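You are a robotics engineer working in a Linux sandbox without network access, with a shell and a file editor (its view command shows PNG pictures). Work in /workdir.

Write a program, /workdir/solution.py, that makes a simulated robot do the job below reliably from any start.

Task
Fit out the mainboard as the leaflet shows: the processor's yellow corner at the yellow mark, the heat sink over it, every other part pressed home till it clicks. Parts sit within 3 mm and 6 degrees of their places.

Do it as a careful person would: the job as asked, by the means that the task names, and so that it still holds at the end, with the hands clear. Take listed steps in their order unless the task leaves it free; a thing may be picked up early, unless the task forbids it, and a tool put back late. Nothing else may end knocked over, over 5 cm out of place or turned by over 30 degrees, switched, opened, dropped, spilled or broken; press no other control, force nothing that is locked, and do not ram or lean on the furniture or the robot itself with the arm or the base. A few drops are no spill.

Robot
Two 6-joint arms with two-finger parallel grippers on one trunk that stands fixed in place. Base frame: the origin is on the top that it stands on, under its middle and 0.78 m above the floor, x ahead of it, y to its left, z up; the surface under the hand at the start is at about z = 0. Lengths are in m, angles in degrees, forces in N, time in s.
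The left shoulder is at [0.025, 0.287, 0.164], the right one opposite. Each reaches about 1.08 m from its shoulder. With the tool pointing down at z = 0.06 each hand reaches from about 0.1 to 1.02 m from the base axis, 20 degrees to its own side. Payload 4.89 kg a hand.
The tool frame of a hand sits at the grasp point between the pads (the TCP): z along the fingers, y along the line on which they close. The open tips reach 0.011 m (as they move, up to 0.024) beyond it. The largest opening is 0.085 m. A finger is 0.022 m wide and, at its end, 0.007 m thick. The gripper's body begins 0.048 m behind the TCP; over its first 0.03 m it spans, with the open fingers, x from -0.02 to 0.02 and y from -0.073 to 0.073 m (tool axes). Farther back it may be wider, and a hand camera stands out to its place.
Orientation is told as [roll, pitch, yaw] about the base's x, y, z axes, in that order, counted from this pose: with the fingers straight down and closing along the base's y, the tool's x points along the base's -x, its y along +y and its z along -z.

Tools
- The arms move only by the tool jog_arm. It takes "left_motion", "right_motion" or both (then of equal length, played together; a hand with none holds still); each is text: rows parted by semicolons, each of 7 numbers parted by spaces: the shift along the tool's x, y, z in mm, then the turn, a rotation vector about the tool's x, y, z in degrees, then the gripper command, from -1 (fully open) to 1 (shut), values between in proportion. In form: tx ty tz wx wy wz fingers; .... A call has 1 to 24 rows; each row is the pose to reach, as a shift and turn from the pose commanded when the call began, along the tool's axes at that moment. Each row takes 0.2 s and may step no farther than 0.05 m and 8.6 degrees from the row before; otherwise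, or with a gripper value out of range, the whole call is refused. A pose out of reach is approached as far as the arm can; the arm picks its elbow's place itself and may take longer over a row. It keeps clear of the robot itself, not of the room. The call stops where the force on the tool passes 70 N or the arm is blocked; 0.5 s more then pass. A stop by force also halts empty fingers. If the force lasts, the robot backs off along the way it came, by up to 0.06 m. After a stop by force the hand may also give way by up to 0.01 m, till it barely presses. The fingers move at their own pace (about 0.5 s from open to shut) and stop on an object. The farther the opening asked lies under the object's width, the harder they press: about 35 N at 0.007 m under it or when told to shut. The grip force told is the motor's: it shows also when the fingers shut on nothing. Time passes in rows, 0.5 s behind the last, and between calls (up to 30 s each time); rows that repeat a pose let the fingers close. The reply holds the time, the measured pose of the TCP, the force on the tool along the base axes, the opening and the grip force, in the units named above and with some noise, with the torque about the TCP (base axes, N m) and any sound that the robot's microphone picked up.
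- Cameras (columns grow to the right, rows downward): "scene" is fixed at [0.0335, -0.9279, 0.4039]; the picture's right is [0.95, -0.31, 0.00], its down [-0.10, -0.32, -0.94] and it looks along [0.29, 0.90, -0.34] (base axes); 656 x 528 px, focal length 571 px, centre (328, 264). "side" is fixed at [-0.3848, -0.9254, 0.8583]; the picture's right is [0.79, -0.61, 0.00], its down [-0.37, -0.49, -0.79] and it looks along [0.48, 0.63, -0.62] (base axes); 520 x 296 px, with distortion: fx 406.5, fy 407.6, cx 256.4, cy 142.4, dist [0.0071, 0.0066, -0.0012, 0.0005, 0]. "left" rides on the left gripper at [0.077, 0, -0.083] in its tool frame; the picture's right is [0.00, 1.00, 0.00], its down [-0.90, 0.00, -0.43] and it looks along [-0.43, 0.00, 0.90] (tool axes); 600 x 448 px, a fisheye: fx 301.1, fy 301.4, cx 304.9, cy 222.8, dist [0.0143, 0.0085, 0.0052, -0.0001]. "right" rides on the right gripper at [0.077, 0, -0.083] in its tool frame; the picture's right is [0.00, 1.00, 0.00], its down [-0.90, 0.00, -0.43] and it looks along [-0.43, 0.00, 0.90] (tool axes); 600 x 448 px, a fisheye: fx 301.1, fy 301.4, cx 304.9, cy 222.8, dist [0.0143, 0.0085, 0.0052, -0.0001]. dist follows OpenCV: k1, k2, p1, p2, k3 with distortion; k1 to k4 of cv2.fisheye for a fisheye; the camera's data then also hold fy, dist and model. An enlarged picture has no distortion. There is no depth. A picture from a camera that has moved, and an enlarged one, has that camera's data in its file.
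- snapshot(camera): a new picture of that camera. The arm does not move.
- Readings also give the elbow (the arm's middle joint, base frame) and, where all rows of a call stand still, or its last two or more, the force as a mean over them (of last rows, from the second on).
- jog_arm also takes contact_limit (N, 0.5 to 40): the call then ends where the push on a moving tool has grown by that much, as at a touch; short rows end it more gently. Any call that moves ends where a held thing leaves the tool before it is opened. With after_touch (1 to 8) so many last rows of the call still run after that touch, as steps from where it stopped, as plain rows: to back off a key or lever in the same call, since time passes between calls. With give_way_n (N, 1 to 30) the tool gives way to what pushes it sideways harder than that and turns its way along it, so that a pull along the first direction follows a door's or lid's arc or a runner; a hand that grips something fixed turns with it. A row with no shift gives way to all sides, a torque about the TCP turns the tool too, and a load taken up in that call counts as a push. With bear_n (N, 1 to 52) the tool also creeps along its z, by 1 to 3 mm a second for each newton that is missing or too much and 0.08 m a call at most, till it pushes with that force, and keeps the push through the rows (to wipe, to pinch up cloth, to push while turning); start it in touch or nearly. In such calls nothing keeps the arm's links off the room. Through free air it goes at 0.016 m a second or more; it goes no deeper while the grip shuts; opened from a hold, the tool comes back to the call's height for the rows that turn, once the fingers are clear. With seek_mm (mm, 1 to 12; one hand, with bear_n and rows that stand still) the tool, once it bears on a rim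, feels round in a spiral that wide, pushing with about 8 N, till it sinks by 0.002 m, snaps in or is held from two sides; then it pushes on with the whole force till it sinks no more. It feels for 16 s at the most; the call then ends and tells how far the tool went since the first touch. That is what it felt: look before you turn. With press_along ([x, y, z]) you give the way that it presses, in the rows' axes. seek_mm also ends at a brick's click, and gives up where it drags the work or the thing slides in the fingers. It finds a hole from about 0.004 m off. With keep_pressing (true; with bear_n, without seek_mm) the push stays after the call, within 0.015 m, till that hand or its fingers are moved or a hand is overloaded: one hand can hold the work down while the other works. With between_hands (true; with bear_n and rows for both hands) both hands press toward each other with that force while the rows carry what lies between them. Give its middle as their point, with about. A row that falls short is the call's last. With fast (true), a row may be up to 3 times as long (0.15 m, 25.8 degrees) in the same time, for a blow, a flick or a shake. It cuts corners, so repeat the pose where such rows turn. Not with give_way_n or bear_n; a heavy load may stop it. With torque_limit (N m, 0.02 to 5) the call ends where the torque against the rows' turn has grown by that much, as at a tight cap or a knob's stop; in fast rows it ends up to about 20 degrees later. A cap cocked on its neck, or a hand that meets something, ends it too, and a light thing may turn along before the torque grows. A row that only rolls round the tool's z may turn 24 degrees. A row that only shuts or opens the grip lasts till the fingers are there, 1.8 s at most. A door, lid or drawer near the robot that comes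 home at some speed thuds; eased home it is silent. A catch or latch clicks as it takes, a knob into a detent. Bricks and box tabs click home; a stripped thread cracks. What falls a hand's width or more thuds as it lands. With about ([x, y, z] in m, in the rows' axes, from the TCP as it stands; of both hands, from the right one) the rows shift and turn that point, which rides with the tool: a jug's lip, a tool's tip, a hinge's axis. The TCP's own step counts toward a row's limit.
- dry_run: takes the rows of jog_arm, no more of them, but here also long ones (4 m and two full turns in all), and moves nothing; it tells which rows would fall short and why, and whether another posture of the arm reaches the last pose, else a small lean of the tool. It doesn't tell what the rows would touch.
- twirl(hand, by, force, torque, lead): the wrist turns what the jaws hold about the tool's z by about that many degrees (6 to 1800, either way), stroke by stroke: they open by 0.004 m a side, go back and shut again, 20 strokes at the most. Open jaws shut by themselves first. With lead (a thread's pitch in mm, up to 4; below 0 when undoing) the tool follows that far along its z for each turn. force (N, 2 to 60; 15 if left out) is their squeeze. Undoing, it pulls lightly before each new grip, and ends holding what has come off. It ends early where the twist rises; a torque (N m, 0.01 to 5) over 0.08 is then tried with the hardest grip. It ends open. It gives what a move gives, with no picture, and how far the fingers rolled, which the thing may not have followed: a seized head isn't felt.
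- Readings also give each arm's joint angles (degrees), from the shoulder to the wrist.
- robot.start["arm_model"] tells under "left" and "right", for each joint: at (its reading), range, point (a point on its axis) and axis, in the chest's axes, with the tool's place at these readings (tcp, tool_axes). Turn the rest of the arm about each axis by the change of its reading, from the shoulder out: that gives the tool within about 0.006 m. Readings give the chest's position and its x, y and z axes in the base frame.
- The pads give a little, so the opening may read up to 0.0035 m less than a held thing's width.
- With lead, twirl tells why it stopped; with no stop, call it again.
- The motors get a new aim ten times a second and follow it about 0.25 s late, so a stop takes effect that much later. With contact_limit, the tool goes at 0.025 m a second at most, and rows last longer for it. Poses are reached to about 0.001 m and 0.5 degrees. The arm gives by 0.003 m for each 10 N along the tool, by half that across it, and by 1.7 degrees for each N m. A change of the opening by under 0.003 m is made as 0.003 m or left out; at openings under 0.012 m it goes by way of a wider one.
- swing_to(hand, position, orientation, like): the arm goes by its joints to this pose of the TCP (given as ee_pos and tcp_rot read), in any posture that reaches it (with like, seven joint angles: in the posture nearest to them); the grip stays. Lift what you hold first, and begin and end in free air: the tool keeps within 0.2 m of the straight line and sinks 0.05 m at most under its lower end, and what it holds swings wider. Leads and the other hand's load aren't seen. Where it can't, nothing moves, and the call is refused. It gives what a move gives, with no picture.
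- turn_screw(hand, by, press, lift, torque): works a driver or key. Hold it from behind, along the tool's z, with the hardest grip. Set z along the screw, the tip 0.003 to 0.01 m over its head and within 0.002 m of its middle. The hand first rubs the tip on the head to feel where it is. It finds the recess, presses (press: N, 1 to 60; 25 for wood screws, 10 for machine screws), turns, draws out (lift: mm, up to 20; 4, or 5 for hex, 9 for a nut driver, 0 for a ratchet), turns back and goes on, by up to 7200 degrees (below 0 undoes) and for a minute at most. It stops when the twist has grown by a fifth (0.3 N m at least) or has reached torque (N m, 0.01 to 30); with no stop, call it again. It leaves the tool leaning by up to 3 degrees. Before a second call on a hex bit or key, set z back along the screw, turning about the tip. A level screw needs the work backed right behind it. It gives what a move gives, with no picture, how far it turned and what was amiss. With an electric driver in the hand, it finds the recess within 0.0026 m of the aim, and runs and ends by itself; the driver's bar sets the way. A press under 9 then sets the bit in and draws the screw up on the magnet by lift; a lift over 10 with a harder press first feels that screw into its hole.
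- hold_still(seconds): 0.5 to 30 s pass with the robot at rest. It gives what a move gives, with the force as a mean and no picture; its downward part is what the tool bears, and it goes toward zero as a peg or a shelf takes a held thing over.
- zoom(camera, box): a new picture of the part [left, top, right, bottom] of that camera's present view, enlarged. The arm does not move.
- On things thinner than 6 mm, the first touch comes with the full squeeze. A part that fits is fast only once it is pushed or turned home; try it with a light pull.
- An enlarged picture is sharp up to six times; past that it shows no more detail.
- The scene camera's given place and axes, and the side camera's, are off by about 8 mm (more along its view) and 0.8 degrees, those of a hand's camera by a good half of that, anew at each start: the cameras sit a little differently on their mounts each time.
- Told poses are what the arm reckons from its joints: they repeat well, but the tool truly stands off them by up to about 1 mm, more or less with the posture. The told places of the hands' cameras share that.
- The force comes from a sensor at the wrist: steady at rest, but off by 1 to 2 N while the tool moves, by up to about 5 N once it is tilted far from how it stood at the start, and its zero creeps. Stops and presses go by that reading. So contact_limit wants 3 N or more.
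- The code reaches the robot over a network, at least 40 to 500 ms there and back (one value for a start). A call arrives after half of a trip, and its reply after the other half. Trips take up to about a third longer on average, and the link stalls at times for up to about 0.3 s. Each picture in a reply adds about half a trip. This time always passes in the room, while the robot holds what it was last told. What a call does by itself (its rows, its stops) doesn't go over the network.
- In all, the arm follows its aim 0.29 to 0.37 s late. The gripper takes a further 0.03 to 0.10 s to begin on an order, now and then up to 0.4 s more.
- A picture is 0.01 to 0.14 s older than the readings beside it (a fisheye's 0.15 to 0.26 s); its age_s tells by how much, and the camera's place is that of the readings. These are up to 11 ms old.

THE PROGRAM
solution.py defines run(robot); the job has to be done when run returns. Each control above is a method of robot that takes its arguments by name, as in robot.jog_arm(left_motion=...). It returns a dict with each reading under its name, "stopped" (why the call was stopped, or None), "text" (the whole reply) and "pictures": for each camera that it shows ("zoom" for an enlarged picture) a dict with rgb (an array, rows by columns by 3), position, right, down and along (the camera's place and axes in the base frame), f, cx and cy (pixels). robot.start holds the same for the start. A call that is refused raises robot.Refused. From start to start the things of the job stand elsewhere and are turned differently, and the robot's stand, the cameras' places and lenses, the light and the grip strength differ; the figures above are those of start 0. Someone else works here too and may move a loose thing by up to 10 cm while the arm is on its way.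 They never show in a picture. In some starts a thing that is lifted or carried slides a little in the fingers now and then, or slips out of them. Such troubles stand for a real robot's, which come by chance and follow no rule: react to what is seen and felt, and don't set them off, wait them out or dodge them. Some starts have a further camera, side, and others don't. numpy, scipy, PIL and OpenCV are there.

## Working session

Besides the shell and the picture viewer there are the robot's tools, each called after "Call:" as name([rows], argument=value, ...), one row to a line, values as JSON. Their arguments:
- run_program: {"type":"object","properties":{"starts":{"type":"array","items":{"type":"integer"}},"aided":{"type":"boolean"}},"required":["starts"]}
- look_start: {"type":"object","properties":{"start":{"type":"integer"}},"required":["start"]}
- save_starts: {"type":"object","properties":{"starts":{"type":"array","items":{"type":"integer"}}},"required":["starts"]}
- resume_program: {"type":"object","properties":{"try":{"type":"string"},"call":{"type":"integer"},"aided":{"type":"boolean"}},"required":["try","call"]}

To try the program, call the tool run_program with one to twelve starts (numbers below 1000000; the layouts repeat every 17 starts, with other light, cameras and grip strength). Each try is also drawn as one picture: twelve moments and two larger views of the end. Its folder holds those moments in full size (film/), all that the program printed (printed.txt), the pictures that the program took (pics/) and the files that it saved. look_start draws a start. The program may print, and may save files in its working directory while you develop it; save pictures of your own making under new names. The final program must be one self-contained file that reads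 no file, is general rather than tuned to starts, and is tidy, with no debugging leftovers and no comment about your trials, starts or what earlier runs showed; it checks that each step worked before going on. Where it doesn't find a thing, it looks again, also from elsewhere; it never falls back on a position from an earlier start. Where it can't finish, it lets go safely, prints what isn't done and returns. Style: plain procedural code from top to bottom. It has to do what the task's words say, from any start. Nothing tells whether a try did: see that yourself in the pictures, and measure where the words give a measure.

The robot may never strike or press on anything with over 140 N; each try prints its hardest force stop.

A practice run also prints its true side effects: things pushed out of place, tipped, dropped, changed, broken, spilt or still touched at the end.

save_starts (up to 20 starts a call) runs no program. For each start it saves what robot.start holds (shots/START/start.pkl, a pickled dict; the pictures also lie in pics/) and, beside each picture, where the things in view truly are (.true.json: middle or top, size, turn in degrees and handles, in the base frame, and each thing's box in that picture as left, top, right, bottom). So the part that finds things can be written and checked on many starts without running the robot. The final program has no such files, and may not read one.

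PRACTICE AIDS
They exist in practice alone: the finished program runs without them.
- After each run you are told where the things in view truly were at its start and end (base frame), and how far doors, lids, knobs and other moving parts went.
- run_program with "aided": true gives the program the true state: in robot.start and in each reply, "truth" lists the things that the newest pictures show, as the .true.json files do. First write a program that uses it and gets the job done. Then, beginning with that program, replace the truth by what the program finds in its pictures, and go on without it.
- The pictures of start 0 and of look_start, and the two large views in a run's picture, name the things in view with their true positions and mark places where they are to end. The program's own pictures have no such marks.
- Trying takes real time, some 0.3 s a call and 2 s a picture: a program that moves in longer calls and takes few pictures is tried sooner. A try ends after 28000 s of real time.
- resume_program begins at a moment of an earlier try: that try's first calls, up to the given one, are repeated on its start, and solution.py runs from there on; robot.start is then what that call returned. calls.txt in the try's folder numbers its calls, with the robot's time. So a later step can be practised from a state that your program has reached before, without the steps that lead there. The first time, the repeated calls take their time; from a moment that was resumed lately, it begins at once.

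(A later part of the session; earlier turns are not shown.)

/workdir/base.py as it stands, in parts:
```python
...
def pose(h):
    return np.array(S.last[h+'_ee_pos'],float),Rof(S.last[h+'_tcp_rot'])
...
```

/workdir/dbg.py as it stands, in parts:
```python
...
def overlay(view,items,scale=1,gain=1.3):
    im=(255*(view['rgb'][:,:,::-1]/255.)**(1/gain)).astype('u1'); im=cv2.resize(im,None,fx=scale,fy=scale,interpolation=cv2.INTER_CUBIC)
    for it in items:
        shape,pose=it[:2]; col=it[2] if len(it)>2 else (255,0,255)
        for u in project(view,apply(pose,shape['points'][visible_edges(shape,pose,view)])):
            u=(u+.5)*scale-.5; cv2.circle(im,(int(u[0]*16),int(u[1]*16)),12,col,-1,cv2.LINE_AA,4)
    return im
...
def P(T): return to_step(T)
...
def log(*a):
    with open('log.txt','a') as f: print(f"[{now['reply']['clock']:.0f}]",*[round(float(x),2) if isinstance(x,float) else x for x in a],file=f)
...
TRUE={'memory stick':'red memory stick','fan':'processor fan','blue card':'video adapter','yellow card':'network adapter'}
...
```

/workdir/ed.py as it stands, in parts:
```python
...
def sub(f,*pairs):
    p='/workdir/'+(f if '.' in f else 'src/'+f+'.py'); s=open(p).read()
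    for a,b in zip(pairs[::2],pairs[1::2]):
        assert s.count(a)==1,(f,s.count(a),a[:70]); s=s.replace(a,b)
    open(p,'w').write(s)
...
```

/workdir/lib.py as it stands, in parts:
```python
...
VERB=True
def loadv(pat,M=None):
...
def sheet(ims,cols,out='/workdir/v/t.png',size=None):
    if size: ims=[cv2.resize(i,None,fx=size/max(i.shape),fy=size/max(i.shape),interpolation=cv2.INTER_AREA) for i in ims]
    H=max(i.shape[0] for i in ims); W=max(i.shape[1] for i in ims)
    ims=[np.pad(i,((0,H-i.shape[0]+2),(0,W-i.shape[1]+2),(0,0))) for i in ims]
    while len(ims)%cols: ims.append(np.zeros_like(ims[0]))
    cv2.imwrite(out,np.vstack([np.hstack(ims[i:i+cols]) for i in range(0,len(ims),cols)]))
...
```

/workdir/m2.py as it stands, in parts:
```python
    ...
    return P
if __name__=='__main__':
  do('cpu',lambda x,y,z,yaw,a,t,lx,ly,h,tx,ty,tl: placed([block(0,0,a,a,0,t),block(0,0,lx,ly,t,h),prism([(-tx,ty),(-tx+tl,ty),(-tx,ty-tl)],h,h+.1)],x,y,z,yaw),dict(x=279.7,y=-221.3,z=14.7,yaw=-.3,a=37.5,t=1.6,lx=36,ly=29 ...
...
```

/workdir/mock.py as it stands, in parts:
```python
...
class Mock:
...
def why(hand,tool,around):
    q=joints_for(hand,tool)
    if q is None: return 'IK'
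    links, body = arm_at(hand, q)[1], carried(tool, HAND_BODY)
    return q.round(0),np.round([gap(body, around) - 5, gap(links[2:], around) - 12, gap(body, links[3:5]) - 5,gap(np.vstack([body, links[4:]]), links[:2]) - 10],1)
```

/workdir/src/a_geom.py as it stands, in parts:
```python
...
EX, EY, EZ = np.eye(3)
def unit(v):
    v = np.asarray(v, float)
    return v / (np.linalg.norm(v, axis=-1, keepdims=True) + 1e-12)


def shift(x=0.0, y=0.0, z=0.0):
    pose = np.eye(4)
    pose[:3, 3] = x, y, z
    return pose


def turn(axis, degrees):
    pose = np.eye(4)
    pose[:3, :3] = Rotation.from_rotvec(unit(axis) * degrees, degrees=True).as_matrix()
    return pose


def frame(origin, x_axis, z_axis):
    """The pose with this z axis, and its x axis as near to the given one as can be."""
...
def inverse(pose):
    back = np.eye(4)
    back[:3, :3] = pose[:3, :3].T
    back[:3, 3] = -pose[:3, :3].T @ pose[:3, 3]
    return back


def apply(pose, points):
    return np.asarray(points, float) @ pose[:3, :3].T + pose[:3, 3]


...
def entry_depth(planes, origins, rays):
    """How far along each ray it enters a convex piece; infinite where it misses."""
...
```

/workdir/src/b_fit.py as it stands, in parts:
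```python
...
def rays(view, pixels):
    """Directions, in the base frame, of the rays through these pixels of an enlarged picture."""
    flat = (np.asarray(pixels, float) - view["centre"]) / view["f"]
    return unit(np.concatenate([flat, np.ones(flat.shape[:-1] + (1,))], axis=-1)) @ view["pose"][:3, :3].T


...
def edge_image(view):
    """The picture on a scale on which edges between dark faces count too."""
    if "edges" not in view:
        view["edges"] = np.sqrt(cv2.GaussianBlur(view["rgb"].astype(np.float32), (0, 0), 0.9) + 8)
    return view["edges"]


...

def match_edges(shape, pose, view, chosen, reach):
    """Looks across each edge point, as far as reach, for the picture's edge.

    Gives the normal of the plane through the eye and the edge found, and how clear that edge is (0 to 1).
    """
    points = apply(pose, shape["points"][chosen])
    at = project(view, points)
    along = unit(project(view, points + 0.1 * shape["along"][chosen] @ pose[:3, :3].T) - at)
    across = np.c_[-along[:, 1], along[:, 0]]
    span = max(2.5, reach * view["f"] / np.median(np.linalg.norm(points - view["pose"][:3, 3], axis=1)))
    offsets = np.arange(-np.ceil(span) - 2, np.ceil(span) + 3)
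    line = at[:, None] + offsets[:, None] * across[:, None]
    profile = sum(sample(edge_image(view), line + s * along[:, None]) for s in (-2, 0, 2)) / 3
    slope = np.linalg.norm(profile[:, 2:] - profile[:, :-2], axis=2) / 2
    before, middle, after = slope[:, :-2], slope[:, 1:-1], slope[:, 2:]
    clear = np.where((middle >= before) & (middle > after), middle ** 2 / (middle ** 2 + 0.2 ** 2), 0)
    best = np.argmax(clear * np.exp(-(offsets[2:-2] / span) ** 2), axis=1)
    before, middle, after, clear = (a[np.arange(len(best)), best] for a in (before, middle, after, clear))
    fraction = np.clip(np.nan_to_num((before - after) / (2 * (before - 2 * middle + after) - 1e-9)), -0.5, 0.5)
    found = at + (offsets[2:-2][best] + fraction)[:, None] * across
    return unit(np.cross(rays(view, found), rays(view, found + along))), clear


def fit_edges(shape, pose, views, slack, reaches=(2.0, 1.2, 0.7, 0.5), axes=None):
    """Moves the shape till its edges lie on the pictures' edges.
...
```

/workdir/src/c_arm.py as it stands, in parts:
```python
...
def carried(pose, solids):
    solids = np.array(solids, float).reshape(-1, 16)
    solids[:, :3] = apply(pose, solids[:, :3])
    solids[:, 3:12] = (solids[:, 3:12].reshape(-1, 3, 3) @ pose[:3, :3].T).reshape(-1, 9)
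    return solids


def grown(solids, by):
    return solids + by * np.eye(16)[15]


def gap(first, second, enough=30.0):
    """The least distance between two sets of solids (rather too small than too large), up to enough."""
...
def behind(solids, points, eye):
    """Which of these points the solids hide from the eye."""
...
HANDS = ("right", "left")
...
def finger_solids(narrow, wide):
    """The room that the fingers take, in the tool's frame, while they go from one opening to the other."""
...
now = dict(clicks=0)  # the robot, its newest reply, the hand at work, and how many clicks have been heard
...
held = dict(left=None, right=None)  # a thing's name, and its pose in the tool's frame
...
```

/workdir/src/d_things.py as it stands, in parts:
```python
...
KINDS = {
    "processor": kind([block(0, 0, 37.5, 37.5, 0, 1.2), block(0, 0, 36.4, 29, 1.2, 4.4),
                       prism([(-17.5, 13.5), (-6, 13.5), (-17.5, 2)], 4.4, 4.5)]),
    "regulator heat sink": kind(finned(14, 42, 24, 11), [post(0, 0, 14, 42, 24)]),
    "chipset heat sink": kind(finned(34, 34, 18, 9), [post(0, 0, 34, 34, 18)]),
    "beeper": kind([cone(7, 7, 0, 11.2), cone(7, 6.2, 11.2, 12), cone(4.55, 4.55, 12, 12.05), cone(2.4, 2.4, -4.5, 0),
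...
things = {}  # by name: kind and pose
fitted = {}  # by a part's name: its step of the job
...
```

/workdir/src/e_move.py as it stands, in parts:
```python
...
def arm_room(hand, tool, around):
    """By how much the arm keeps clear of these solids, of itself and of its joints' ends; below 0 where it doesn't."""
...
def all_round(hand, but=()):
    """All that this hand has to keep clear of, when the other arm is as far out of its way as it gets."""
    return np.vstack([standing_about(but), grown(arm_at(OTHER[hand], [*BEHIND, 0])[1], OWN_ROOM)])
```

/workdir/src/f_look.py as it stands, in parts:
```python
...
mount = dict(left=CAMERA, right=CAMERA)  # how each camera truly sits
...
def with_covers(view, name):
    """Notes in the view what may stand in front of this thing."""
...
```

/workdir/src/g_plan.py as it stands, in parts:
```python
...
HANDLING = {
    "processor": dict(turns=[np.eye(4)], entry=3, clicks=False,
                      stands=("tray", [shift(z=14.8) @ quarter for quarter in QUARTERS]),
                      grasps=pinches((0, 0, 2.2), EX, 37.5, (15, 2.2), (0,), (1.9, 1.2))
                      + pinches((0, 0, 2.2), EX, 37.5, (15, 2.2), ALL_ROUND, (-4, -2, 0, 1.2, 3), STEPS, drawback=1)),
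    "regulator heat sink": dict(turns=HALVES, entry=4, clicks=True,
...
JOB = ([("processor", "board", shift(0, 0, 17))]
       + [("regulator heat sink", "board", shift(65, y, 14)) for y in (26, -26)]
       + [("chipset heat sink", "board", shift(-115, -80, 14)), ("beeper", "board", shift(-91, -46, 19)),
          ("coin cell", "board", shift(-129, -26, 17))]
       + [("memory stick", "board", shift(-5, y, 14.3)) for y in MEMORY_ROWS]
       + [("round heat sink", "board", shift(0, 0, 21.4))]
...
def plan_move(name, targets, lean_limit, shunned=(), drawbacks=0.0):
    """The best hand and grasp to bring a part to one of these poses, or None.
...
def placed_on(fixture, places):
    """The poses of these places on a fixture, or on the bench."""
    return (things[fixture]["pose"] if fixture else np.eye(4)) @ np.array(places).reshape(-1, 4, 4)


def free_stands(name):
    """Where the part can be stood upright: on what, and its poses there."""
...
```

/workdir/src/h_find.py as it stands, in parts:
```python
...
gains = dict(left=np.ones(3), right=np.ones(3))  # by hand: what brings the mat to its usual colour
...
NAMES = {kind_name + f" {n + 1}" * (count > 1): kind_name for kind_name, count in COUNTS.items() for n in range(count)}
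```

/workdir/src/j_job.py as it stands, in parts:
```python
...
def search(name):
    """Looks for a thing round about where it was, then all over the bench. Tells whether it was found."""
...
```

```bash
cd /workdir && cat > t14.py <<'E'
# slide benchmark: scores of fits from several starts on in-hand pictures
exec(open('lib.py').read()); VERB=False
import collections
res=collections.defaultdict(list)
for run in sorted(glob.glob('runs/02[012]_start*')+glob.glob('runs/018_start*')):
    if not os.path.exists(run+'/log.txt'): continue
    L={l.split()[1]:l for l in open(run+'/log.txt') if '_hand_' in l}
    for v in loadv(run+'/*_hand_*.pkl'):
        key=os.path.basename(v['file'])[:-5]; name=v['name']; things.clear(); things.update(v['things']); held.update(v['held']); gains.update(v['gains'])
        m=re.search(r'before TRUE- \[(.*?)\]',L.get(key,'')); e=np.array(m.group(1).split(),float) if m else None
        tool=v['tool']; pads=tool@shift(z=15); before=things[name]['pose']; with_covers(v,name); sh=KINDS[NAMES[name]]['shape']
        starts=[shift(z=-down)@pads@shift(aside)@turn(EY,swing)@inverse(pads)@before for down,aside in ((0,0),(3,0),(6,0),(0,2.5),(0,-2.5)) for swing in (0,7,-7,16,-16)[:3 if aside else 5]]
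        fits=[fit_edges(sh,s,[v],(0.5,0.15,0.7,0.5,2,0.5),axes=pads) for s in starts]
        d=[np.linalg.norm(apply(p,sh['corners'])-apply(fits[0][0],sh['corners']),axis=1).max() for p,_ in fits]
        alt=max([(s,dd,p) for (p,s),dd in zip(fits,d) if dd>1.5] or [(0,0,before)],key=lambda a:a[0])
        res[NAMES[name]].append((fits[0][1],alt[0]))
        if alt[0]>fits[0][1]*1.0 or e is not None and np.linalg.norm(e)>2.4: print(run[5:],key,'base %.2f alt %.2f'%(fits[0][1],alt[0]),P(inverse(pads)@alt[2]@inverse(before)@pads).round(1),'true',e)
for k,r in res.items(): r=np.array(r); print(k,len(r),'base',np.percentile(r[:,0],[0,10,50]),'ratio',np.percentile(r[:,1]/r[:,0],[50,90,100]))
E
time python3 t14.py
```

```text
018_start0 085_hand_coincell base 0.60 alt 0.69 [-0.4 -0.   2.5 -0.  -8.9 -0. ] true [ 0.1 -0.5  0.2]
018_start0 120_hand_pin2 base 0.63 alt 0.67 [-2.3 -0.   2.   0.  -0.4 -0. ] true [ 0.9 -0.7 -0.2]
018_start0 149_hand_pin4 base 0.62 alt 0.64 [-1.9 -0.   2.5 -0.  -0.1 -0. ] true [ 0.2 -0.2  0.5]
018_start0 166_hand_pin1 base 0.52 alt 0.68 [-2.   0.1  0.9 -0.1  1.1  0.1] true [-0.9 -0.2  0.2]
018_start0 195_hand_bluecard base 0.42 alt 0.50 [ 2.7  0.   0.  -0.2 -0.2  0. ] true None
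018_start0 218_hand_yellowcard base 0.37 alt 0.58 [ 2.2  0.  -0.2 -0.1 -1.  -0.3] true None
018_start1 116_hand_pin1 base 0.53 alt 0.60 [-2.1 -0.   2.3  0.  -0.2  0. ] true [ 0.  -0.4 -0.8]
018_start1 125_hand_pin2 base 0.54 alt 0.63 [-2.1 -0.   2.3  0.  -0.2  0. ] true [ 0.5 -0.  -0.7]
018_start1 137_hand_pin3 base 0.62 alt 0.69 [-2.1  0.   2.4  0.   0.5  0. ] true [-0.3 -0.  -0.3]
018_start1 149_hand_pin4 base 0.40 alt 0.72 [-4.9  0.   3.5  0.   1.6  0. ] true [-1.5  1.  -1.3]
018_start1 165_hand_bluecard base 0.35 alt 0.45 [-0.6 -0.   2.7  0.2 -0.9 -0. ] true None
018_start1 168_hand_bluecard base 0.33 alt 0.47 [-2.4 -0.   1.9 -0.2  0.6  0.3] true None
018_start1 172_hand_bluecard base 0.34 alt 0.35 [-2.7  0.  -0.   0.  -5.8  0. ] true None
018_start2 082_hand_coincell base 0.60 alt 0.65 [ -0.2  -0.    2.8   0.  -16.4  -0. ] true [0.  0.5 0.5]
018_start2 116_hand_pin1 base 0.57 alt 0.66 [-2.5  0.   1.9 -0.1  0.4 -0. ] true [-1.1 -0.1 -0.6]
018_start2 128_hand_pin2 base 0.55 alt 0.66 [-2.3 -0.   2.1  0.   0.7  0. ] true [-0.1  0.7 -0.3]
018_start2 137_hand_pin3 base 0.72 alt 0.72 [-2.2 -0.   2.2  0.1  1.6 -0. ] true [0.7 0.3 3. ]
018_start2 146_hand_pin4 base 0.55 alt 0.66 [-2.5 -0.   1.8 -0.  -0.4  0. ] true [ 0.   1.3 -0.1]
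018_start2 150_hand_pin4 base 0.59 alt 0.63 [-0.8  0.   2.  -0.   0.9  0. ] true [-0.2  0.2 -0.4]
018_start2 181_hand_bluecard base 0.48 alt 0.49 [-0.1  0.1  3.  -0.3 -0.8  0.1] true None
018_start8 055_hand_regulator1 base 0.37 alt 0.56 [-1.5  0.   5.9 -0.   7.2 -0.1] true [-0.7 -1.2 -0.1]
018_start8 099_hand_stick1 base 0.41 alt 0.47 [-2.6  0.  -0.1  0.   6.4 -0. ] true [-1.1 -0.3 -1.3]
018_start8 124_hand_pin1 base 0.58 alt 0.67 [-2.2 -0.   2.  -0.  -0.3 -0. ] true [-0.2  0.1 -0.3]
018_start8 133_hand_pin2 base 0.58 alt 0.67 [-2.2  0.   2.  -0.  -0.2  0. ] true [-0.2 -0.3  0.1]
018_start8 137_hand_pin2 base 0.67 alt 0.73 [-0.7 -0.   2.2  0.   0.2  0. ] true [-0.3 -0.1 -1.5]
018_start8 142_hand_pin3 base 0.51 alt 0.64 [-2.6  0.   1.7 -0.  -0.3 -0. ] true [-0.2  1.2 -1. ]
018_start8 151_hand_pin4 base 0.59 alt 0.65 [-2.   0.   2.3  0.  -0.2  0. ] true [-0.3 -0.3 -0.2]
018_start8 171_hand_bluecard base 0.59 alt 0.61 [-2.4 -0.   1.8  0.1 -0.6  0.2] true None
018_start8 184_hand_bluecard base 0.36 alt 0.41 [-1.1  0.   2.6  0.2  1.  -0.1] true None
018_start8 192_hand_bluecard base 0.42 alt 0.48 [-2.4  0.   2.  -0.5  0.1 -0.1] true None
018_start8 194_hand_bluecard base 0.43 alt 0.50 [-2.4  0.   2.  -0.6 -0.  -0.1] true None
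018_start8 196_hand_bluecard base 0.20 alt 0.31 [ 1.4  0.1  2.5 -0.  -0.2 -0.1] true None
020_start0 009_hand_bluecard base 0.40 alt 0.48 [ 0.4 -0.1  6.   0.2 -6.  -0.2] true None
020_start1 016_hand_bluecard base 0.32 alt 0.42 [ 2.4 -0.  -0.2  0.1 -0.4  0.2] true None
021_start3 044_hand_processor base 0.55 alt 0.62 [-0.2 -0.  -0.  -0.   6.5  0.1] true [ 0.6  0.2 -0.2]
021_start4 013_hand_chipset base 0.66 alt 0.86 [-1.6  0.   2.7 -0.2  2.1  0.1] true [ 0.4  0.  -0.1]
021_start4 016_hand_chipset base 0.72 alt 0.80 [-0.3  0.   2.5 -0.1 -0.7  0.2] true [-0.3 -0.5  0.1]
021_start5 010_hand_coincell base 0.46 alt 0.70 [-2.  -0.   0.6 -0.   0.3 -0. ] true [-0.4 -0.   1.4]
021_start5 032_hand_yellowcard base 0.68 alt 0.69 [ 0.1 -0.   2.3 -0.5  1.6 -0.1] true None
021_start6 029_hand_pin1 base 0.51 alt 0.55 [ 0.2  0.   0.4 -0.   6.8  0. ] true [-0.5  0.4 -0.7]
021_start6 033_hand_pin1 base 0.49 alt 0.50 [-0.6 -0.1  2.1  0.2 -0.5  0. ] true [-0.3  0.5  0.5]
022_start3 013_hand_regulator1 base 0.51 alt 0.62 [-5.2 -0.   2.9  0.1 16.1 -0.1] true [-0.2  2.5 -0.9]
022_start3 038_hand_coincell base 0.52 alt 0.53 [-0.3  0.  -0.4 -0.  -7.1 -0. ] true [-1.   0.3  0.9]
022_start4 021_hand_chipset base 0.73 alt 0.81 [-0.5 -0.   2.3  0.  -0.9 -0. ] true [ 0.3 -0.5 -0.3]
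022_start4 035_hand_coincell base 0.53 alt 0.58 [-0.2  0.   2.9 -0.1 -7.7 -0. ] true [ 0.3 -0.5  0.8]
022_start4 041_hand_stick1 base 0.42 alt 0.48 [-2.2 -0.   0.5  0.   0.4  0.1] true [2.2 0.1 0.5]
022_start4 067_hand_pin1 base 0.64 alt 0.65 [-2.2  0.   2.1 -0.  -0.2 -0. ] true [0.3 0.4 0.2]
022_start4 076_hand_pin2 base 0.55 alt 0.68 [-2.6 -0.   1.7  0.1 -0.3  0. ] true [ 1.  -0.6 -0.8]
022_start4 116_hand_fan base 0.53 alt 0.65 [-0.5  0.   2.3  0.  -0.2  0. ] true [-0.1 -0.1 -0.4]
022_start5 021_hand_chipset base 0.61 alt 0.78 [-2.   0.   2.2 -0.1 -0.8 -0.1] true [-0.2  0.4 -1.9]
022_start5 044_hand_stick1 base 0.35 alt 0.52 [-0.4  0.   5.7 -0.   0.1 -0.1] true [-1.  -0.4 -4.9]
022_start5 046_hand_stick1 base 0.40 alt 0.57 [ 0.4  0.   3.6 -0.   0.6 -0. ] true [-1.2 -0.2 -4. ]
022_start5 048_hand_stick1 base 0.36 alt 0.45 [ 0.6  0.   6.4 -0.   1.4 -0. ] true [-0.8  0.5 -7.8]
022_start5 050_hand_stick1 base 0.38 alt 0.49 [ 0.5  0.1  6.6 -0.   0.9  0.1] true [-0.2 -0.1 -6.8]
022_start5 056_hand_stick2 base 0.39 alt 0.50 [ 2.5  0.   0.2  0.   2.1 -0.1] true [-1.3 -0.3 -2.9]
022_start5 073_hand_stick1 base 0.54 alt 0.61 [-0.1 -0.   2.6  0.  -5.2 -0. ] true [ 0.8 -0.1 -1.7]
022_start5 075_hand_stick1 base 0.57 alt 0.62 [-0.2 -0.   2.6 -0.  -2.8 -0. ] true [ 0.4  0.3 -1.1]
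022_start5 077_hand_stick1 base 0.58 alt 0.60 [-0.1 -0.   2.7 -0.  -2.6 -0. ] true [ 0.5  0.3 -1.4]
022_start6 008_hand_regulator1 base 0.61 alt 0.71 [-1.  -0.   2.4  0.1 -0.2 -0. ] true [0.2 0.9 0.4]
022_start6 069_hand_stick4 base 0.44 alt 0.50 [ 2.4 -0.  -0.1 -0.   0.9 -0. ] true [ 1.5 -0.2  0. ]
022_start6 080_hand_pin1 base 0.51 alt 0.51 [-0.2  0.  -0.2 -0.   6.8  0. ] true [-0.6  0.7  0.2]
022_start6 084_hand_pin1 base 0.62 alt 0.62 [-0.6 -0.1  2.   0.1 -0.6  0. ] true [0.1 0.5 0.6]
022_start6 099_hand_pin4 base 0.66 alt 0.72 [-0.7 -0.   2.   0.   0.4 -0.1] true [ 0.4 -0.4 -0.1]
processor 9 base [0.55 0.62 0.71] ratio [0.9  0.98 1.12]
regulator heat sink 33 base [0.37 0.66 0.73] ratio [0.87 0.97 1.51]
chipset heat sink 13 base [0.61 0.63 0.75] ratio [0.86 1.25 1.3 ]
beeper 20 base [0.6  0.62 0.69] ratio [0.86 0.95 0.97]
coin cell 9 base [0.46 0.51 0.6 ] ratio [1.03 1.23 1.53]
memory stick 41 base [0.35 0.4  0.52] ratio [0.9  1.26 1.47]
round heat sink 7 base [0.42 0.46 0.51] ratio [0.6  0.64 0.69]
push pin 65 base [0.4  0.51 0.62] ratio [0.95 1.18 1.8 ]
fan 7 base [0.53 0.56 0.61] ratio [0.81 1.04 1.23]
blue card 32 base [0.2  0.34 0.5 ] ratio [0.88 1.28 1.5 ]
yellow card 35 base [0.37 0.6  0.71] ratio [0.74 0.83 1.57]
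real	2m7.640s
user	2m17.521s
sys	0m0.628s
```

```bash
cd /workdir && cp -r src bak/c8 && cat ed.py && python3 - <<'E'
from ed import *
sub('src/b_fit.py','''def match_edges(shape''','''def edges_on(shape, pose, view):
    """The edges that this picture shows on a shape, lettering and all, as a shape in the same frame."""
    image, back = edge_image(view), inverse(pose)
    pixels = np.argwhere(cv2.Canny((15 * image).astype(np.uint8), 14, 24, L2gradient=True))[::3]
    slope = np.sum((cv2.Sobel(image, -1, 1, 0) + 1j * cv2.Sobel(image, -1, 0, 1))[*pixels.T] ** 2, axis=1)
    along = np.c_[-np.sin(np.angle(slope) / 2), np.cos(np.angle(slope) / 2)]
    eye, (ways, beside) = apply(back, view["pose"][:3, 3]), (rays(view, pixels[:, ::-1] + s * along) @ pose[:3, :3] for s in (0, 1))
    depth = np.min([entry_depth(planes - [0, 0, 0, 0.7], eye, ways) for planes in shape["planes"]], axis=0)
    chosen = np.flatnonzero(depth < np.inf)
    points = eye + ways[chosen] * depth[chosen, None]
    shown = ~behind(grown(view["covers"], 1), apply(pose, points), view["pose"][:3, 3])
    chosen = chosen[shown]
    return dict(points=points[shown], along=unit(beside - ways)[chosen], n1=-ways[chosen], n2=ways[chosen], planes=[])


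def match_edges(shape''')
E
cat > t15.py <<'E'
exec(open('lib.py').read()); VERB=False
def load(f):
    v=loadv(f)[0]; things.clear(); things.update(v['things']); held.update(v['held']); gains.update(v['gains']); return with_covers(v,v['name'])
def slid(marks,v,before):
    pads=v['tool']@shift(z=15)
    starts=[shift(z=-down)@pads@shift(aside)@turn(EY,swing)@inverse(pads)@before for down,aside in ((0,0),(3,0),(6,0),(0,2.5),(0,-2.5)) for swing in (0,7,-7,16,-16)[:3 if aside else 5]]
    fits=[fit_edges(marks,s,[v],(1.5,0.3,2,1,4,1),axes=pads) for s in starts]
    b=max(fits,key=lambda f:f[1]); return fits[0],b,pads
if __name__=='__main__':
  ims=[]
  for r,ts in (('022_start5/061',['022_start5/056','022_start5/066']),('022_start5/046',['022_start5/044','022_start5/048','022_start5/050']),('022_start5/073',['022_start5/075','022_start5/077']),('018_start1/116',['018_start1/125','018_start1/137','018_start1/149']),('018_start8/192',['018_start8/194']),('018_start1/165',['018_start1/168'])):
    v=load(f'runs/{r}_hand*.pkl'); name=v['name']; marks=edges_on(KINDS[NAMES[name]]['shape'],things[name]['pose'],v); ims.append(overlay(v,[(marks,things[name]['pose'])]))
    for t in ts:
        w=load(f'runs/{t}_hand*.pkl'); before=things[w['name']]['pose']; t0=time.time(); z,b,pads=slid(marks,w,before)
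        print(r,t,len(marks['points']),'zero %.2f'%z[1],P(inverse(pads)@z[0]@inverse(before)@pads).round(1),'best %.2f'%b[1],P(inverse(pads)@b[0]@inverse(before)@pads).round(1),'%.1fs'%(time.time()-t0))
  sheet(ims,3,size=500)
E
python3 t15.py
```

```text
import sys
def sub(f,*pairs):
    p='/workdir/'+(f if '.' in f else 'src/'+f+'.py'); s=open(p).read()
    for a,b in zip(pairs[::2],pairs[1::2]):
        assert s.count(a)==1,(f,s.count(a),a[:70]); s=s.replace(a,b)
    open(p,'w').write(s)
def redef(f,name,new):
    import re
    p='/workdir/'+(f if '.' in f else 'src/'+f+'.py'); s=open(p).read()
    m=re.search(r'^def '+name+r'\(.*?(?=^\S|\Z)(?<=\n)',s[0:],re.S|re.M)
    i=s.index('def '+name+'(',m.start()); j=re.search(r'\n(?=[^\s])|\Z',s[i+4:]).end()+i+4
    tail=s[j:]
    s=s[:i]+new.strip('\n')+('\n\n\n' if tail and new.strip() else '\n' if new.strip() else '')+tail
    open(p,'w').write(s)
022_start5/061 022_start5/056 289 zero 0.58 [-0.  -0.   0.6 -0.   1.  -0. ] best 0.75 [ 0.1 -0.   3.3 -0.  -0.2 -0. ] 0.2s
022_start5/061 022_start5/066 289 zero 0.79 [-0.  -0.  -0.  -0.   0.1  0. ] best 0.79 [-0.  -0.  -0.  -0.   0.1  0. ] 0.3s
022_start5/046 022_start5/044 259 zero 0.58 [ 0.2  0.   0.7  0.1  1.  -0.3] best 0.58 [ 0.2  0.   0.7  0.1  1.  -0.3] 0.2s
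022_start5/046 022_start5/048 259 zero 0.43 [-0.1 -0.1  0.8 -0.   1.5 -0. ] best 0.58 [ 0.3 -0.   3.3  0.   0.   0. ] 0.2s
022_start5/046 022_start5/050 259 zero 0.44 [ 0.2 -0.   0.3  0.   2.  -0.1] best 0.56 [0.1 0.1 2.9 0.  0.3 0.1] 0.2s
022_start5/073 022_start5/075 370 zero 0.78 [ 0.1  0.   0.1  0.   1.  -0. ] best 0.78 [ 0.1  0.   0.1  0.   1.  -0. ] 0.2s
022_start5/073 022_start5/077 370 zero 0.77 [ 0.2  0.   0.   0.   1.3 -0. ] best 0.77 [ 0.2  0.   0.   0.   1.3 -0. ] 0.2s
018_start1/116 018_start1/125 819 zero 0.48 [-0.9 -0.1 -0.9  0.1 -1.1 -0.2] best 0.48 [-0.9 -0.1 -0.9  0.1 -1.1 -0.2] 0.5s
018_start1/116 018_start1/137 819 zero 0.78 [-0.1  0.   0.3  0.   0.7  0.1] best 0.78 [-0.1  0.   0.3  0.   0.7  0.1] 0.5s
018_start1/116 018_start1/149 819 zero 0.78 [-1.5  0.  -0.8  0.   3.3  0.1] best 0.78 [-1.9  0.  -0.1  0.   3.6  0.1] 0.5s
018_start8/192 018_start8/194 367 zero 0.82 [-0.   0.1 -0.1  0.   0.1 -0. ] best 0.82 [-0.   0.1 -0.1  0.   0.1 -0. ] 0.2s
018_start1/165 018_start1/168 111 zero 0.80 [-0.7 -0.   0.9 -0.5 -0.5  0.4] best 0.81 [-1.7 -0.   2.2 -0.3 -0.6  0.5] 0.1s
```

```bash
cd /workdir && grep -n "" runs/022_start6/log.txt | grep -E "PLAN|TROUBLE|no move|close_yellow|disagrees|failed|DONE" | sed -n '28,90p' | cut -c1-170; ls runs/022_start6/*.pk
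```

```text
252:[768] == PLAN round heat sink right (0, 0, 1) cost 1.91 to board [ 0.  0. 21.  0.  0.  0.] cpu 76
269:[808] note DONE round heat sink
271:[814] == PLAN push pin 1 right (1, -60, 1) cost 2.50 to tray [ 100. -104.   17.   -0.   -0. -165.] cpu 81
282:[851] == PLAN push pin 1 right (1, 0, 1) cost 2.00 to round heat sink [  40.   40.    3.   -0.   -0. -150.] cpu 84
299:[886] note DONE push pin
301:[896] == PLAN push pin 2 right (1, -60, 1) cost 2.50 to tray [ 100. -104.   17.   -0.   -0. -165.] cpu 88
312:[933] == PLAN push pin 2 right (1, 0, 1) cost 1.88 to round heat sink [ -40.  -40.    3.   -0.   -0. -120.] cpu 90
329:[966] note DONE push pin
331:[975] == PLAN push pin 3 left (1, -90, 0) cost 1.86 to None [ 430. -375.    7.   35.   85.  -35.] cpu 94
332:[987] disagrees left [351. 657. 415.] -> [ 180. -301.   28.] 25 hort: row 24 (row 24: the arm would meet the robot's body; short by 0.015 m and 0.0 degrees; no clear 
333:[987] note TROUBLE push pin 3 no way there
335:[998] == PLAN push pin 4 right (1, -90, 0) cost 1.86 to None [ 505. -400.    7.   35.   85.  -35.] cpu 98
345:[1028] == PLAN push pin 4 right (1, -60, 1) cost 2.50 to tray [ 100. -104.   17.   -0.   -0. -165.] cpu 101
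356:[1062] == PLAN push pin 4 right (1, 0, 1) cost 2.16 to round heat sink [ 40. -40.   3.   0.   0. 135.] cpu 103
373:[1097] note DONE push pin
375:[1105] == PLAN push pin 3 left (1, -90, 0) cost 1.86 to None [ 430. -375.    7.   35.   85.  -35.] cpu 107
376:[1117] disagrees left [351. 657. 415.] -> [ 180. -301.   28.] 25 hort: row 24 (row 24: the arm would meet the robot's body; short by 0.015 m and 0.0 degrees; no clear
377:[1117] note TROUBLE push pin 3 no way there
379:[1131] == PLAN push pin 3 left (1, -75, 0) cost 2.21 to None [ 155. -225.    7.   35.   85.  -35.] cpu 112
380:[1144] disagrees left [351. 657. 415.] -> [ 181. -303.   29.] 26 hort: row 24 (row 24: the arm would meet the robot's body; short by 0.018 m and 0.0 degrees; no clear
381:[1144] note TROUBLE push pin 3 no way there
383:[1157] == PLAN push pin 3 left (1, -105, 0) cost 2.21 to None [ 430. -375.    7.   35.   85.  -35.] cpu 115
384:[1169] disagrees left [351. 657. 415.] -> [ 178. -298.   29.] 25 hort: row 24 (row 24: the arm would meet the robot's body; short by 0.01 m and 0.0 degrees; no clear 
385:[1169] note TROUBLE push pin 3 no way there
387:[1183] == PLAN push pin 3 left (1, -105, 1) cost 2.21 to None [ 155. -225.    7.   35.   85.  -35.] cpu 120
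388:[1196] disagrees left [351. 657. 415.] -> [ 178. -298.   29.] 43 hort: row 24 (row 24: the arm would meet the robot's body; short by 0.009 m and 1.0 degrees; no clear
389:[1196] note TROUBLE push pin 3 no way there
391:[1209] == PLAN push pin 3 left (1, -60, 0) cost 2.50 to None [ 155. -225.    7.   35.   85.  -35.] cpu 124
392:[1222] disagrees left [351. 657. 415.] -> [ 183. -306.   29.] 26 hort: row 24 (row 24: the arm would meet the robot's body; short by 0.022 m and 0.0 degrees; no clear
393:[1222] note TROUBLE push pin 3 no way there
395:[1235] == PLAN push pin 3 left (1, -120, 1) cost 2.50 to None [ 452. -230.    7.    0.   90.    0.] cpu 127
405:[1300] == PLAN push pin 3 right (1, -45, 0) cost 2.94 to tray [ 100. -104.   17.   -0.   -0.  -90.] cpu 132
406:[1313] note TROUBLE push pin 3 no way there
408:[1323] == PLAN push pin 3 right (1, 45, 1) cost 2.94 to tray [ 100. -104.   17.    0.    0.   90.] cpu 143
419:[1365] == PLAN push pin 3 right (1, 0, 1) cost 1.88 to round heat sink [-40.  40.   3.   0.   0. -75.] cpu 148
436:[1400] note DONE push pin
438:[1407] == PLAN fan right (1, 0, 0) cost 1.02 to round heat sink [ 0.  0. 30.  0.  0.  0.] cpu 150
455:[1438] note DONE fan
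456:[1455] 132_close_yellowcard 2 [0.84, 0.84, 0.84] at [449.5 442.    8.4] up [ 0.97 -0.25  0.  ] x [0.05 0.2  0.98]
457:[1455] == PLAN yellow card left (1, 90, 1) cost 4.89 to None [ 530.  403.   15. -101.  -42. -101.] cpu 154
466:[1485] 135_close_yellowcard 2 [1.05, 1.05, 1.05] at [559.2 420.1   5.3] up [ 0.71  0.71 -0.01] x [-0.04  0.05  1.  ]
467:[1485] == PLAN yellow card left (1, 90, 1) cost 4.59 to None [625. 337.  15. -69. -69. -69.] cpu 157
476:[1514] 138_close_yellowcard 2 [1.09, 1.09, 1.09] at [634.9 369.3   5.5] up [ 0.    1.   -0.01] x [-0.06  0.01  1.  ]
477:[1514] == PLAN yellow card left (1, 90, 1) cost 4.59 to None [575. 387.  15. -69. -69. -69.] cpu 159
486:[1543] 141_close_yellowcard 2 [1.02, 1.02, 1.02] at [585.3 418.8   5. ] up [-0.  1. -0.] x [-0.07  0.    1.  ]
487:[1543] == PLAN yellow card left (1, 90, 1) cost 4.65 to None [625. 412.  15. -69. -69. -69.] cpu 162
496:[1572] 144_close_yellowcard 2 [1.04, 1.04, 1.04] at [635.1 444.    5.6] up [-0.    1.   -0.01] x [-0.07  0.01  1.  ]
497:[1572] == PLAN yellow card left (1, 90, 1) cost 4.59 to None [575. 362.  15. -69. -69. -69.] cpu 164
506:[1599] 147_close_yellowcard 2 [1.08, 1.08, 1.08] at [584.5 395.7   5.2] up [ 0.  1. -0.] x [-0.07  0.    1.  ]
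507:[1599] == PLAN yellow card left (1, 90, 1) cost 4.59 to None [625. 412.  15. -69. -69. -69.] cpu 167
516:[1628] 150_close_yellowcard 2 [1.11, 1.11, 1.11] at [634.3 445.    5.1] up [-0.  1. -0.] x [-0.06  0.    1.  ]
517:[1628] == PLAN yellow card left (1, 90, 1) cost 4.65 to None [575. 362.  15. -69. -69. -69.] cpu 170
526:[1656] 153_close_yellowcard 2 [1.07, 1.07, 1.07] at [584.6 395.3   5.2] up [ 0.  1. -0.] x [-0.07  0.    1.  ]
527:[1656] == PLAN yellow card left (1, 90, 1) cost 4.59 to None [625. 412.  15. -69. -69. -69.] cpu 172
536:[1685] 156_close_yellowcard 2 [1.03, 1.03, 1.03] at [634.8 444.9   5.4] up [ 0.    1.   -0.01] x [-0.07  0.01  1.  ]
537:[1685] == PLAN yellow card left (1, 90, 1) cost 4.59 to None [575. 362.  15. -69. -69. -69.] cpu 175
546:[1713] 159_close_yellowcard 2 [1.08, 1.08, 1.08] at [585.  394.5   5.2] up [-0.    1.   -0.01] x [-0.06  0.01  1.  ]
547:[1713] == PLAN yellow card left (1, 90, 1) cost 4.65 to None [625. 412.  15. -69. -69. -69.] cpu 177
556:[1741] 162_close_yellowcard 2 [1.1, 1.1, 1.1] at [634.9 445.1   5.2] up [-0.  1. -0.] x [-0.06  0.    1.  ]
557:[1741] == PLAN yellow card left (1, 90, 1) cost 4.65 to None [575. 362.  15. -69. -69. -69.] cpu 180
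566:[1769] 165_close_yellowcard 2 [1.11, 1.11, 1.11] at [585.1 394.8   5.3] up [-0.    1.   -0.01] x [-0.06  0.01  1.  ]
567:[1769] == PLAN yellow card left (1, 90, 1) cost 4.65 to None [625. 412.  15. -69. -69. -69.] cpu 182
576:[1797] 168_close_yellowcard 2 [1.1, 1.1, 1.1] at [635.1 444.8   5.2] up [-0.  1. -0.] x [-0.06  0.    1.  ]
runs/022_start6/state00.pk
runs/022_start6/state01.pk
runs/022_start6/state02.pk
runs/022_start6/state03.pk
runs/022_start6/state04.pk
runs/022_start6/state05.pk
runs/022_start6/state06.pk
runs/022_start6/state07.pk
runs/022_start6/state08.pk
runs/022_start6/state09.pk
runs/022_start6/state10.pk
runs/022_start6/state11.pk
runs/022_start6/state12.pk
runs/022_start6/state13.pk
runs/022_start6/state14.pk
runs/022_start6/state15.pk
runs/022_start6/state16.pk
```

```bash
cd /workdir && cat > q8.py <<'E'
exec(open('lib.py').read()); VERB=False
exec(open('mock.py').read())
st=pickle.load(open('runs/022_start6/state16.pk','rb')); mount.update(st['mount']); fitted.update(st['fitted'])
m=Mock(pickle.load(open('shots/6/start.pkl','rb'))); now.update(robot=m,reply=m.start,hand='left')
v=loadv('runs/022_start6/144_close_yellowcarda.pkl')[0]; things.update(v['things']); name='yellow card'
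T=things[name]['pose']; print(T.round(3)); print(apply(T,KINDS[name]['shape']['corners'])[:,2].reshape(-1,8).min(1))
print('board',P(things['board']['pose']),'holder',P(things['holder']['pose']))
step=JOB[-2]; seats=step[2]@np.array(HANDLING[name]['turns'])
def show(p): print(p and (p[0],p[1]['way'],p[1]['cost']))
show(plan_move(name,things['board']['pose']@seats,72))
f,pl=free_stands(name); show(plan_move(name,placed_on(f,pl),72))
for h in HANDS:
  ar=all_round(h,[name])
  for way in sorted({g['way'] for g in HANDLING[name]['grasps'] if g['way'][0]==1}):
    gs=[g for g in HANDLING[name]['grasps'] if g['way']==way and gap(carried(g["pose"], finger_solids(g["width"] + 2, g["width"] + 6)), KINDS[name]['solids'], 1) > 0.9]
    if not gs: continue
    seat=shift(z=5.5)@things['board']['pose']@seats[0]
    l1=np.degrees(np.arccos(-(T@gs[0]['pose'])[2,2])); l2=np.degrees(np.arccos(-(seat@gs[0]['pose'])[2,2]))
    if l1<63 and l2<73:
      rm=lambda X,g: min(arm_room(h,p,ar) for p in (X@g['pose'],X@g['pose']@shift(z=-45),shift(z=25)@X@g['pose']))
      fg=lambda X,g: gap(carried(X@g['pose'],finger_solids(2,6)),ar,4)
      print(h,way,len(gs),'lean %.0f %.0f'%(l1,l2),'arm %.0f %.0f'%(rm(T,gs[0]),rm(seat,gs[0])),'fing %.1f'%max(min(fg(T,g),fg(seat,g)) for g in gs), 'start only %.1f'%max(fg(T,g) for g in gs),why(h,seat@gs[0]['pose'],ar))
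E
python3 q8.py; for f in runs/02*_start*/log.txt runs/018*/log.txt; do grep -h "close_.*card" $f | head -3 | cut -c1-140; done | sort -k2.5 | awk '{$1="";$2="";$3="";$4="";$5="";$6=""; print}' | head -30
```

```text
[[ -0.07   1.    -0.01 625.29]
 [  0.01   0.01   1.   410.96]
 [  1.     0.07  -0.01  11.44]
 [  0.     0.     0.     1.  ]]
[ 9.36  7.62 -0.35 -0.83  1.18]
board [345.08 -48.94  -0.68  -0.03   0.01  -0.  ] holder [421.15 335.56   0.     0.     0.    -6.  ]
None
('left', (1, 70, 0), np.float64(4.866595976660379))
right (1, 30, 0) 56 lean 61 30 arm -99 18 fing 4.0 start only 4.0 (array([ 47.,  20., 105., 103.,  69.,  43.]), array([25., 18., 25., 20.]))
right (1, 30, 1) 56 lean 61 30 arm -99 18 fing 4.0 start only 4.0 (array([  47.,   20.,  105.,  103.,   69., -137.]), array([25., 18., 25., 20.]))
right (1, 40, 0) 48 lean 51 40 arm -99 18 fing -3.7 start only -3.7 (array([ 45.,  22., 102.,  94.,  63.,  37.]), array([25., 18., 25., 20.]))
right (1, 40, 1) 48 lean 51 40 arm -99 18 fing -3.7 start only -3.7 (array([  45.,   22.,  102.,   94.,   63., -143.]), array([25., 18., 25., 20.]))
right (1, 50, 0) 48 lean 41 50 arm -99 18 fing -1.8 start only -1.8 (array([42., 27., 98., 84., 59., 30.]), array([25., 18., 25., 20.]))
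right (1, 50, 1) 48 lean 41 50 arm -99 18 fing -1.8 start only -1.8 (array([  42.,   27.,   98.,   84.,   59., -150.]), array([25., 18., 25., 20.]))
right (1, 60, 0) 40 lean 31 60 arm -99 18 fing -0.2 start only -0.2 (array([41., 32., 93., 73., 56., 23.]), array([25., 18., 25., 20.]))
right (1, 60, 1) 40 lean 31 60 arm -99 8 fing -0.2 start only -0.2 (array([  41.,   32.,   93.,   73.,   56., -157.]), array([ 7.8, 18. , 25. , 20. ]))
right (1, 70, 0) 40 lean 21 70 arm -99 -24 fing 2.3 start only 2.3 (array([40., 38., 89., 62., 53., 16.]), array([16.9,  3.3, 25. , 20. ]))
right (1, 70, 1) 40 lean 21 70 arm -99 -24 fing 2.3 start only 2.3 (array([  40.,   38.,   89.,   62.,   53., -164.]), array([-11.9,   3.3,  25. ,  20. ]))
left (1, 30, 0) 56 lean 61 30 arm -21 18 fing 4.0 start only 4.0 (array([ 33.,   3., 124., 102.,  74.,  29.]), array([25., 18., 25., 20.]))
left (1, 30, 1) 56 lean 61 30 arm 13 18 fing 4.0 start only 4.0 (array([  33.,    3.,  124.,  102.,   74., -151.]), array([25., 18., 25., 20.]))
left (1, 40, 0) 48 lean 51 40 arm -7 18 fing -3.7 start only -3.7 (array([ 31.,   7., 121.,  93.,  71.,  25.]), array([25., 18., 25., 20.]))
left (1, 40, 1) 48 lean 51 40 arm 18 18 fing -3.7 start only -3.7 (array([  31.,    7.,  121.,   93.,   71., -155.]), array([25., 18., 25., 20.]))
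left (1, 50, 0) 48 lean 41 50 arm 18 18 fing -1.8 start only -1.8 (array([ 29.,  13., 117.,  84.,  68.,  19.]), array([25., 18., 25., 20.]))
left (1, 50, 1) 48 lean 41 50 arm 18 14 fing -1.8 start only -1.8 (array([  29.,   13.,  117.,   84.,   68., -161.]), array([25., 18., 25., 20.]))
left (1, 60, 0) 40 lean 31 60 arm 18 18 fing -0.2 start only -0.2 (array([ 27.,  20., 113.,  75.,  67.,  14.]), array([25., 18., 25., 20.]))
left (1, 60, 1) 40 lean 31 60 arm 18 5 fing -0.2 start only -0.2 (array([  27.,   20.,  113.,   75.,   67., -166.]), array([ 7.8, 18. , 25. , 20. ]))
left (1, 70, 0) 40 lean 21 70 arm 18 -15 fing 2.3 start only 2.3 (array([ 26.,  26., 109.,  67.,  65.,  10.]), array([16.9, 17. , 25. , 20. ]))
left (1, 70, 1) 40 lean 21 70 arm 18 -15 fing 2.3 start only 2.3 (array([  26.,   26.,  109.,   67.,   65., -170.]), array([-11.9,  17. ,  25. ,  20. ]))
      at [493.6 292.7 42.6] up [-0.04 -0. 1. ] x [ 1. -0.06 0.04]
      at [586.2 321.1 5.9] up [-0.39 0.92 0.02] x [-0.01 -0.03 1. ]
      at [494.7 292.2 43.2] up [-0. -0. 1.] x [ 1. -0.05 0. ]
      at [493.5 292.6 42.2] up [-0.04 -0. 1. ] x [ 1. -0.05 0.04]
      at [493.4 293.1 43.2] up [-0.04 0. 1. ] x [ 1. -0.05 0.04]
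      at [399.4 440.6 7.2] up [-0.89 -0.45 0.01] x [ 0.02 -0.03 1. ]
      at [399.6 441.5 6.8] up [-0.89 -0.46 0.01] x [ 0.02 -0.01 1. ]
      at [385.4 416.3 6.1] up [-0.97 -0.23 -0. ] x [ 0.01 -0.05 1. ]
      at [385.1 416.8 7.2] up [-0.97 -0.23 0.02] x [ 0.03 -0.02 1. ]
      at [384.9 416.8 7.2] up [-0.97 -0.23 0.02] x [ 0.03 -0.02 1. ]
      at [385.1 416.7 6.9] up [-0.97 -0.23 0.02] x [ 0.03 -0.02 1. ]
      at [625. 367.7 6.7] up [ 0.88 0.48 -0.01] x [-0. 0.03 1. ]
      at [624.5 367.9 6.9] up [0.87 0.48 0. ] x [-0.02 0.02 1. ]
      at [515.2 82.5 10.4] up [ 0.99 -0.05 -0.12] x [0.13 0.07 0.99]
      at [559.6 470.2 6.2] up [ 0.71 0.71 -0.01] x [-0.01 0.03 1. ]
      at [515. 82.4 10.9] up [ 0.99 -0.05 -0.13] x [0.13 0.07 0.99]
      at [399.1 441.1 6.6] up [-0.89 -0.45 0. ] x [ 0.01 -0.02 1. ]
      at [624.8 368.2 6.1] up [0.88 0.48 0.01] x [-0.02 0.02 1. ]
      at [449.5 442. 8.4] up [ 0.97 -0.25 0. ] x [0.05 0.2 0.98]
      at [346.7 391.7 5.7] up [-0.5 0.87 0.01] x [-0.05 -0.04 1. ]
      at [452.1 276.4 14.4] up [0.73 0.69 0. ] x [-0.04 0.04 1. ]
      at [609.8 270.8 6.6] up [ 0.71 -0.71 -0.01] x [0.05 0.04 1. ]
      at [295.5 385.4 6.2] up [-0.04 -1. 0. ] x [ 0.07 -0. 1. ]
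      at [561.3 283.6 6.1] up [-0.77 0.64 -0. ] x [-0.05 -0.05 1. ]
      at [228.9 411.4 6.3] up [0.91 0.41 0.01] x [-0.03 0.06 1. ]
      at [451.9 276.4 14.6] up [ 0.73 0.69 -0.01] x [-0.04 0.05 1. ]
      at [559.2 420.1 5.3] up [ 0.71 0.71 -0.01] x [-0.04 0.05 1. ]
      at [596.2 213.9 6. ] up [ 0.72 -0.69 0.01] x [0.04 0.05 1. ]
      at [234.8 470.4 6. ] up [1. 0. 0.] x [-0. 0.06 1. ]
      at [634.9 369.3 5.5] up [ 0. 1. -0.01] x [-0.06 0.01 1. ]
```

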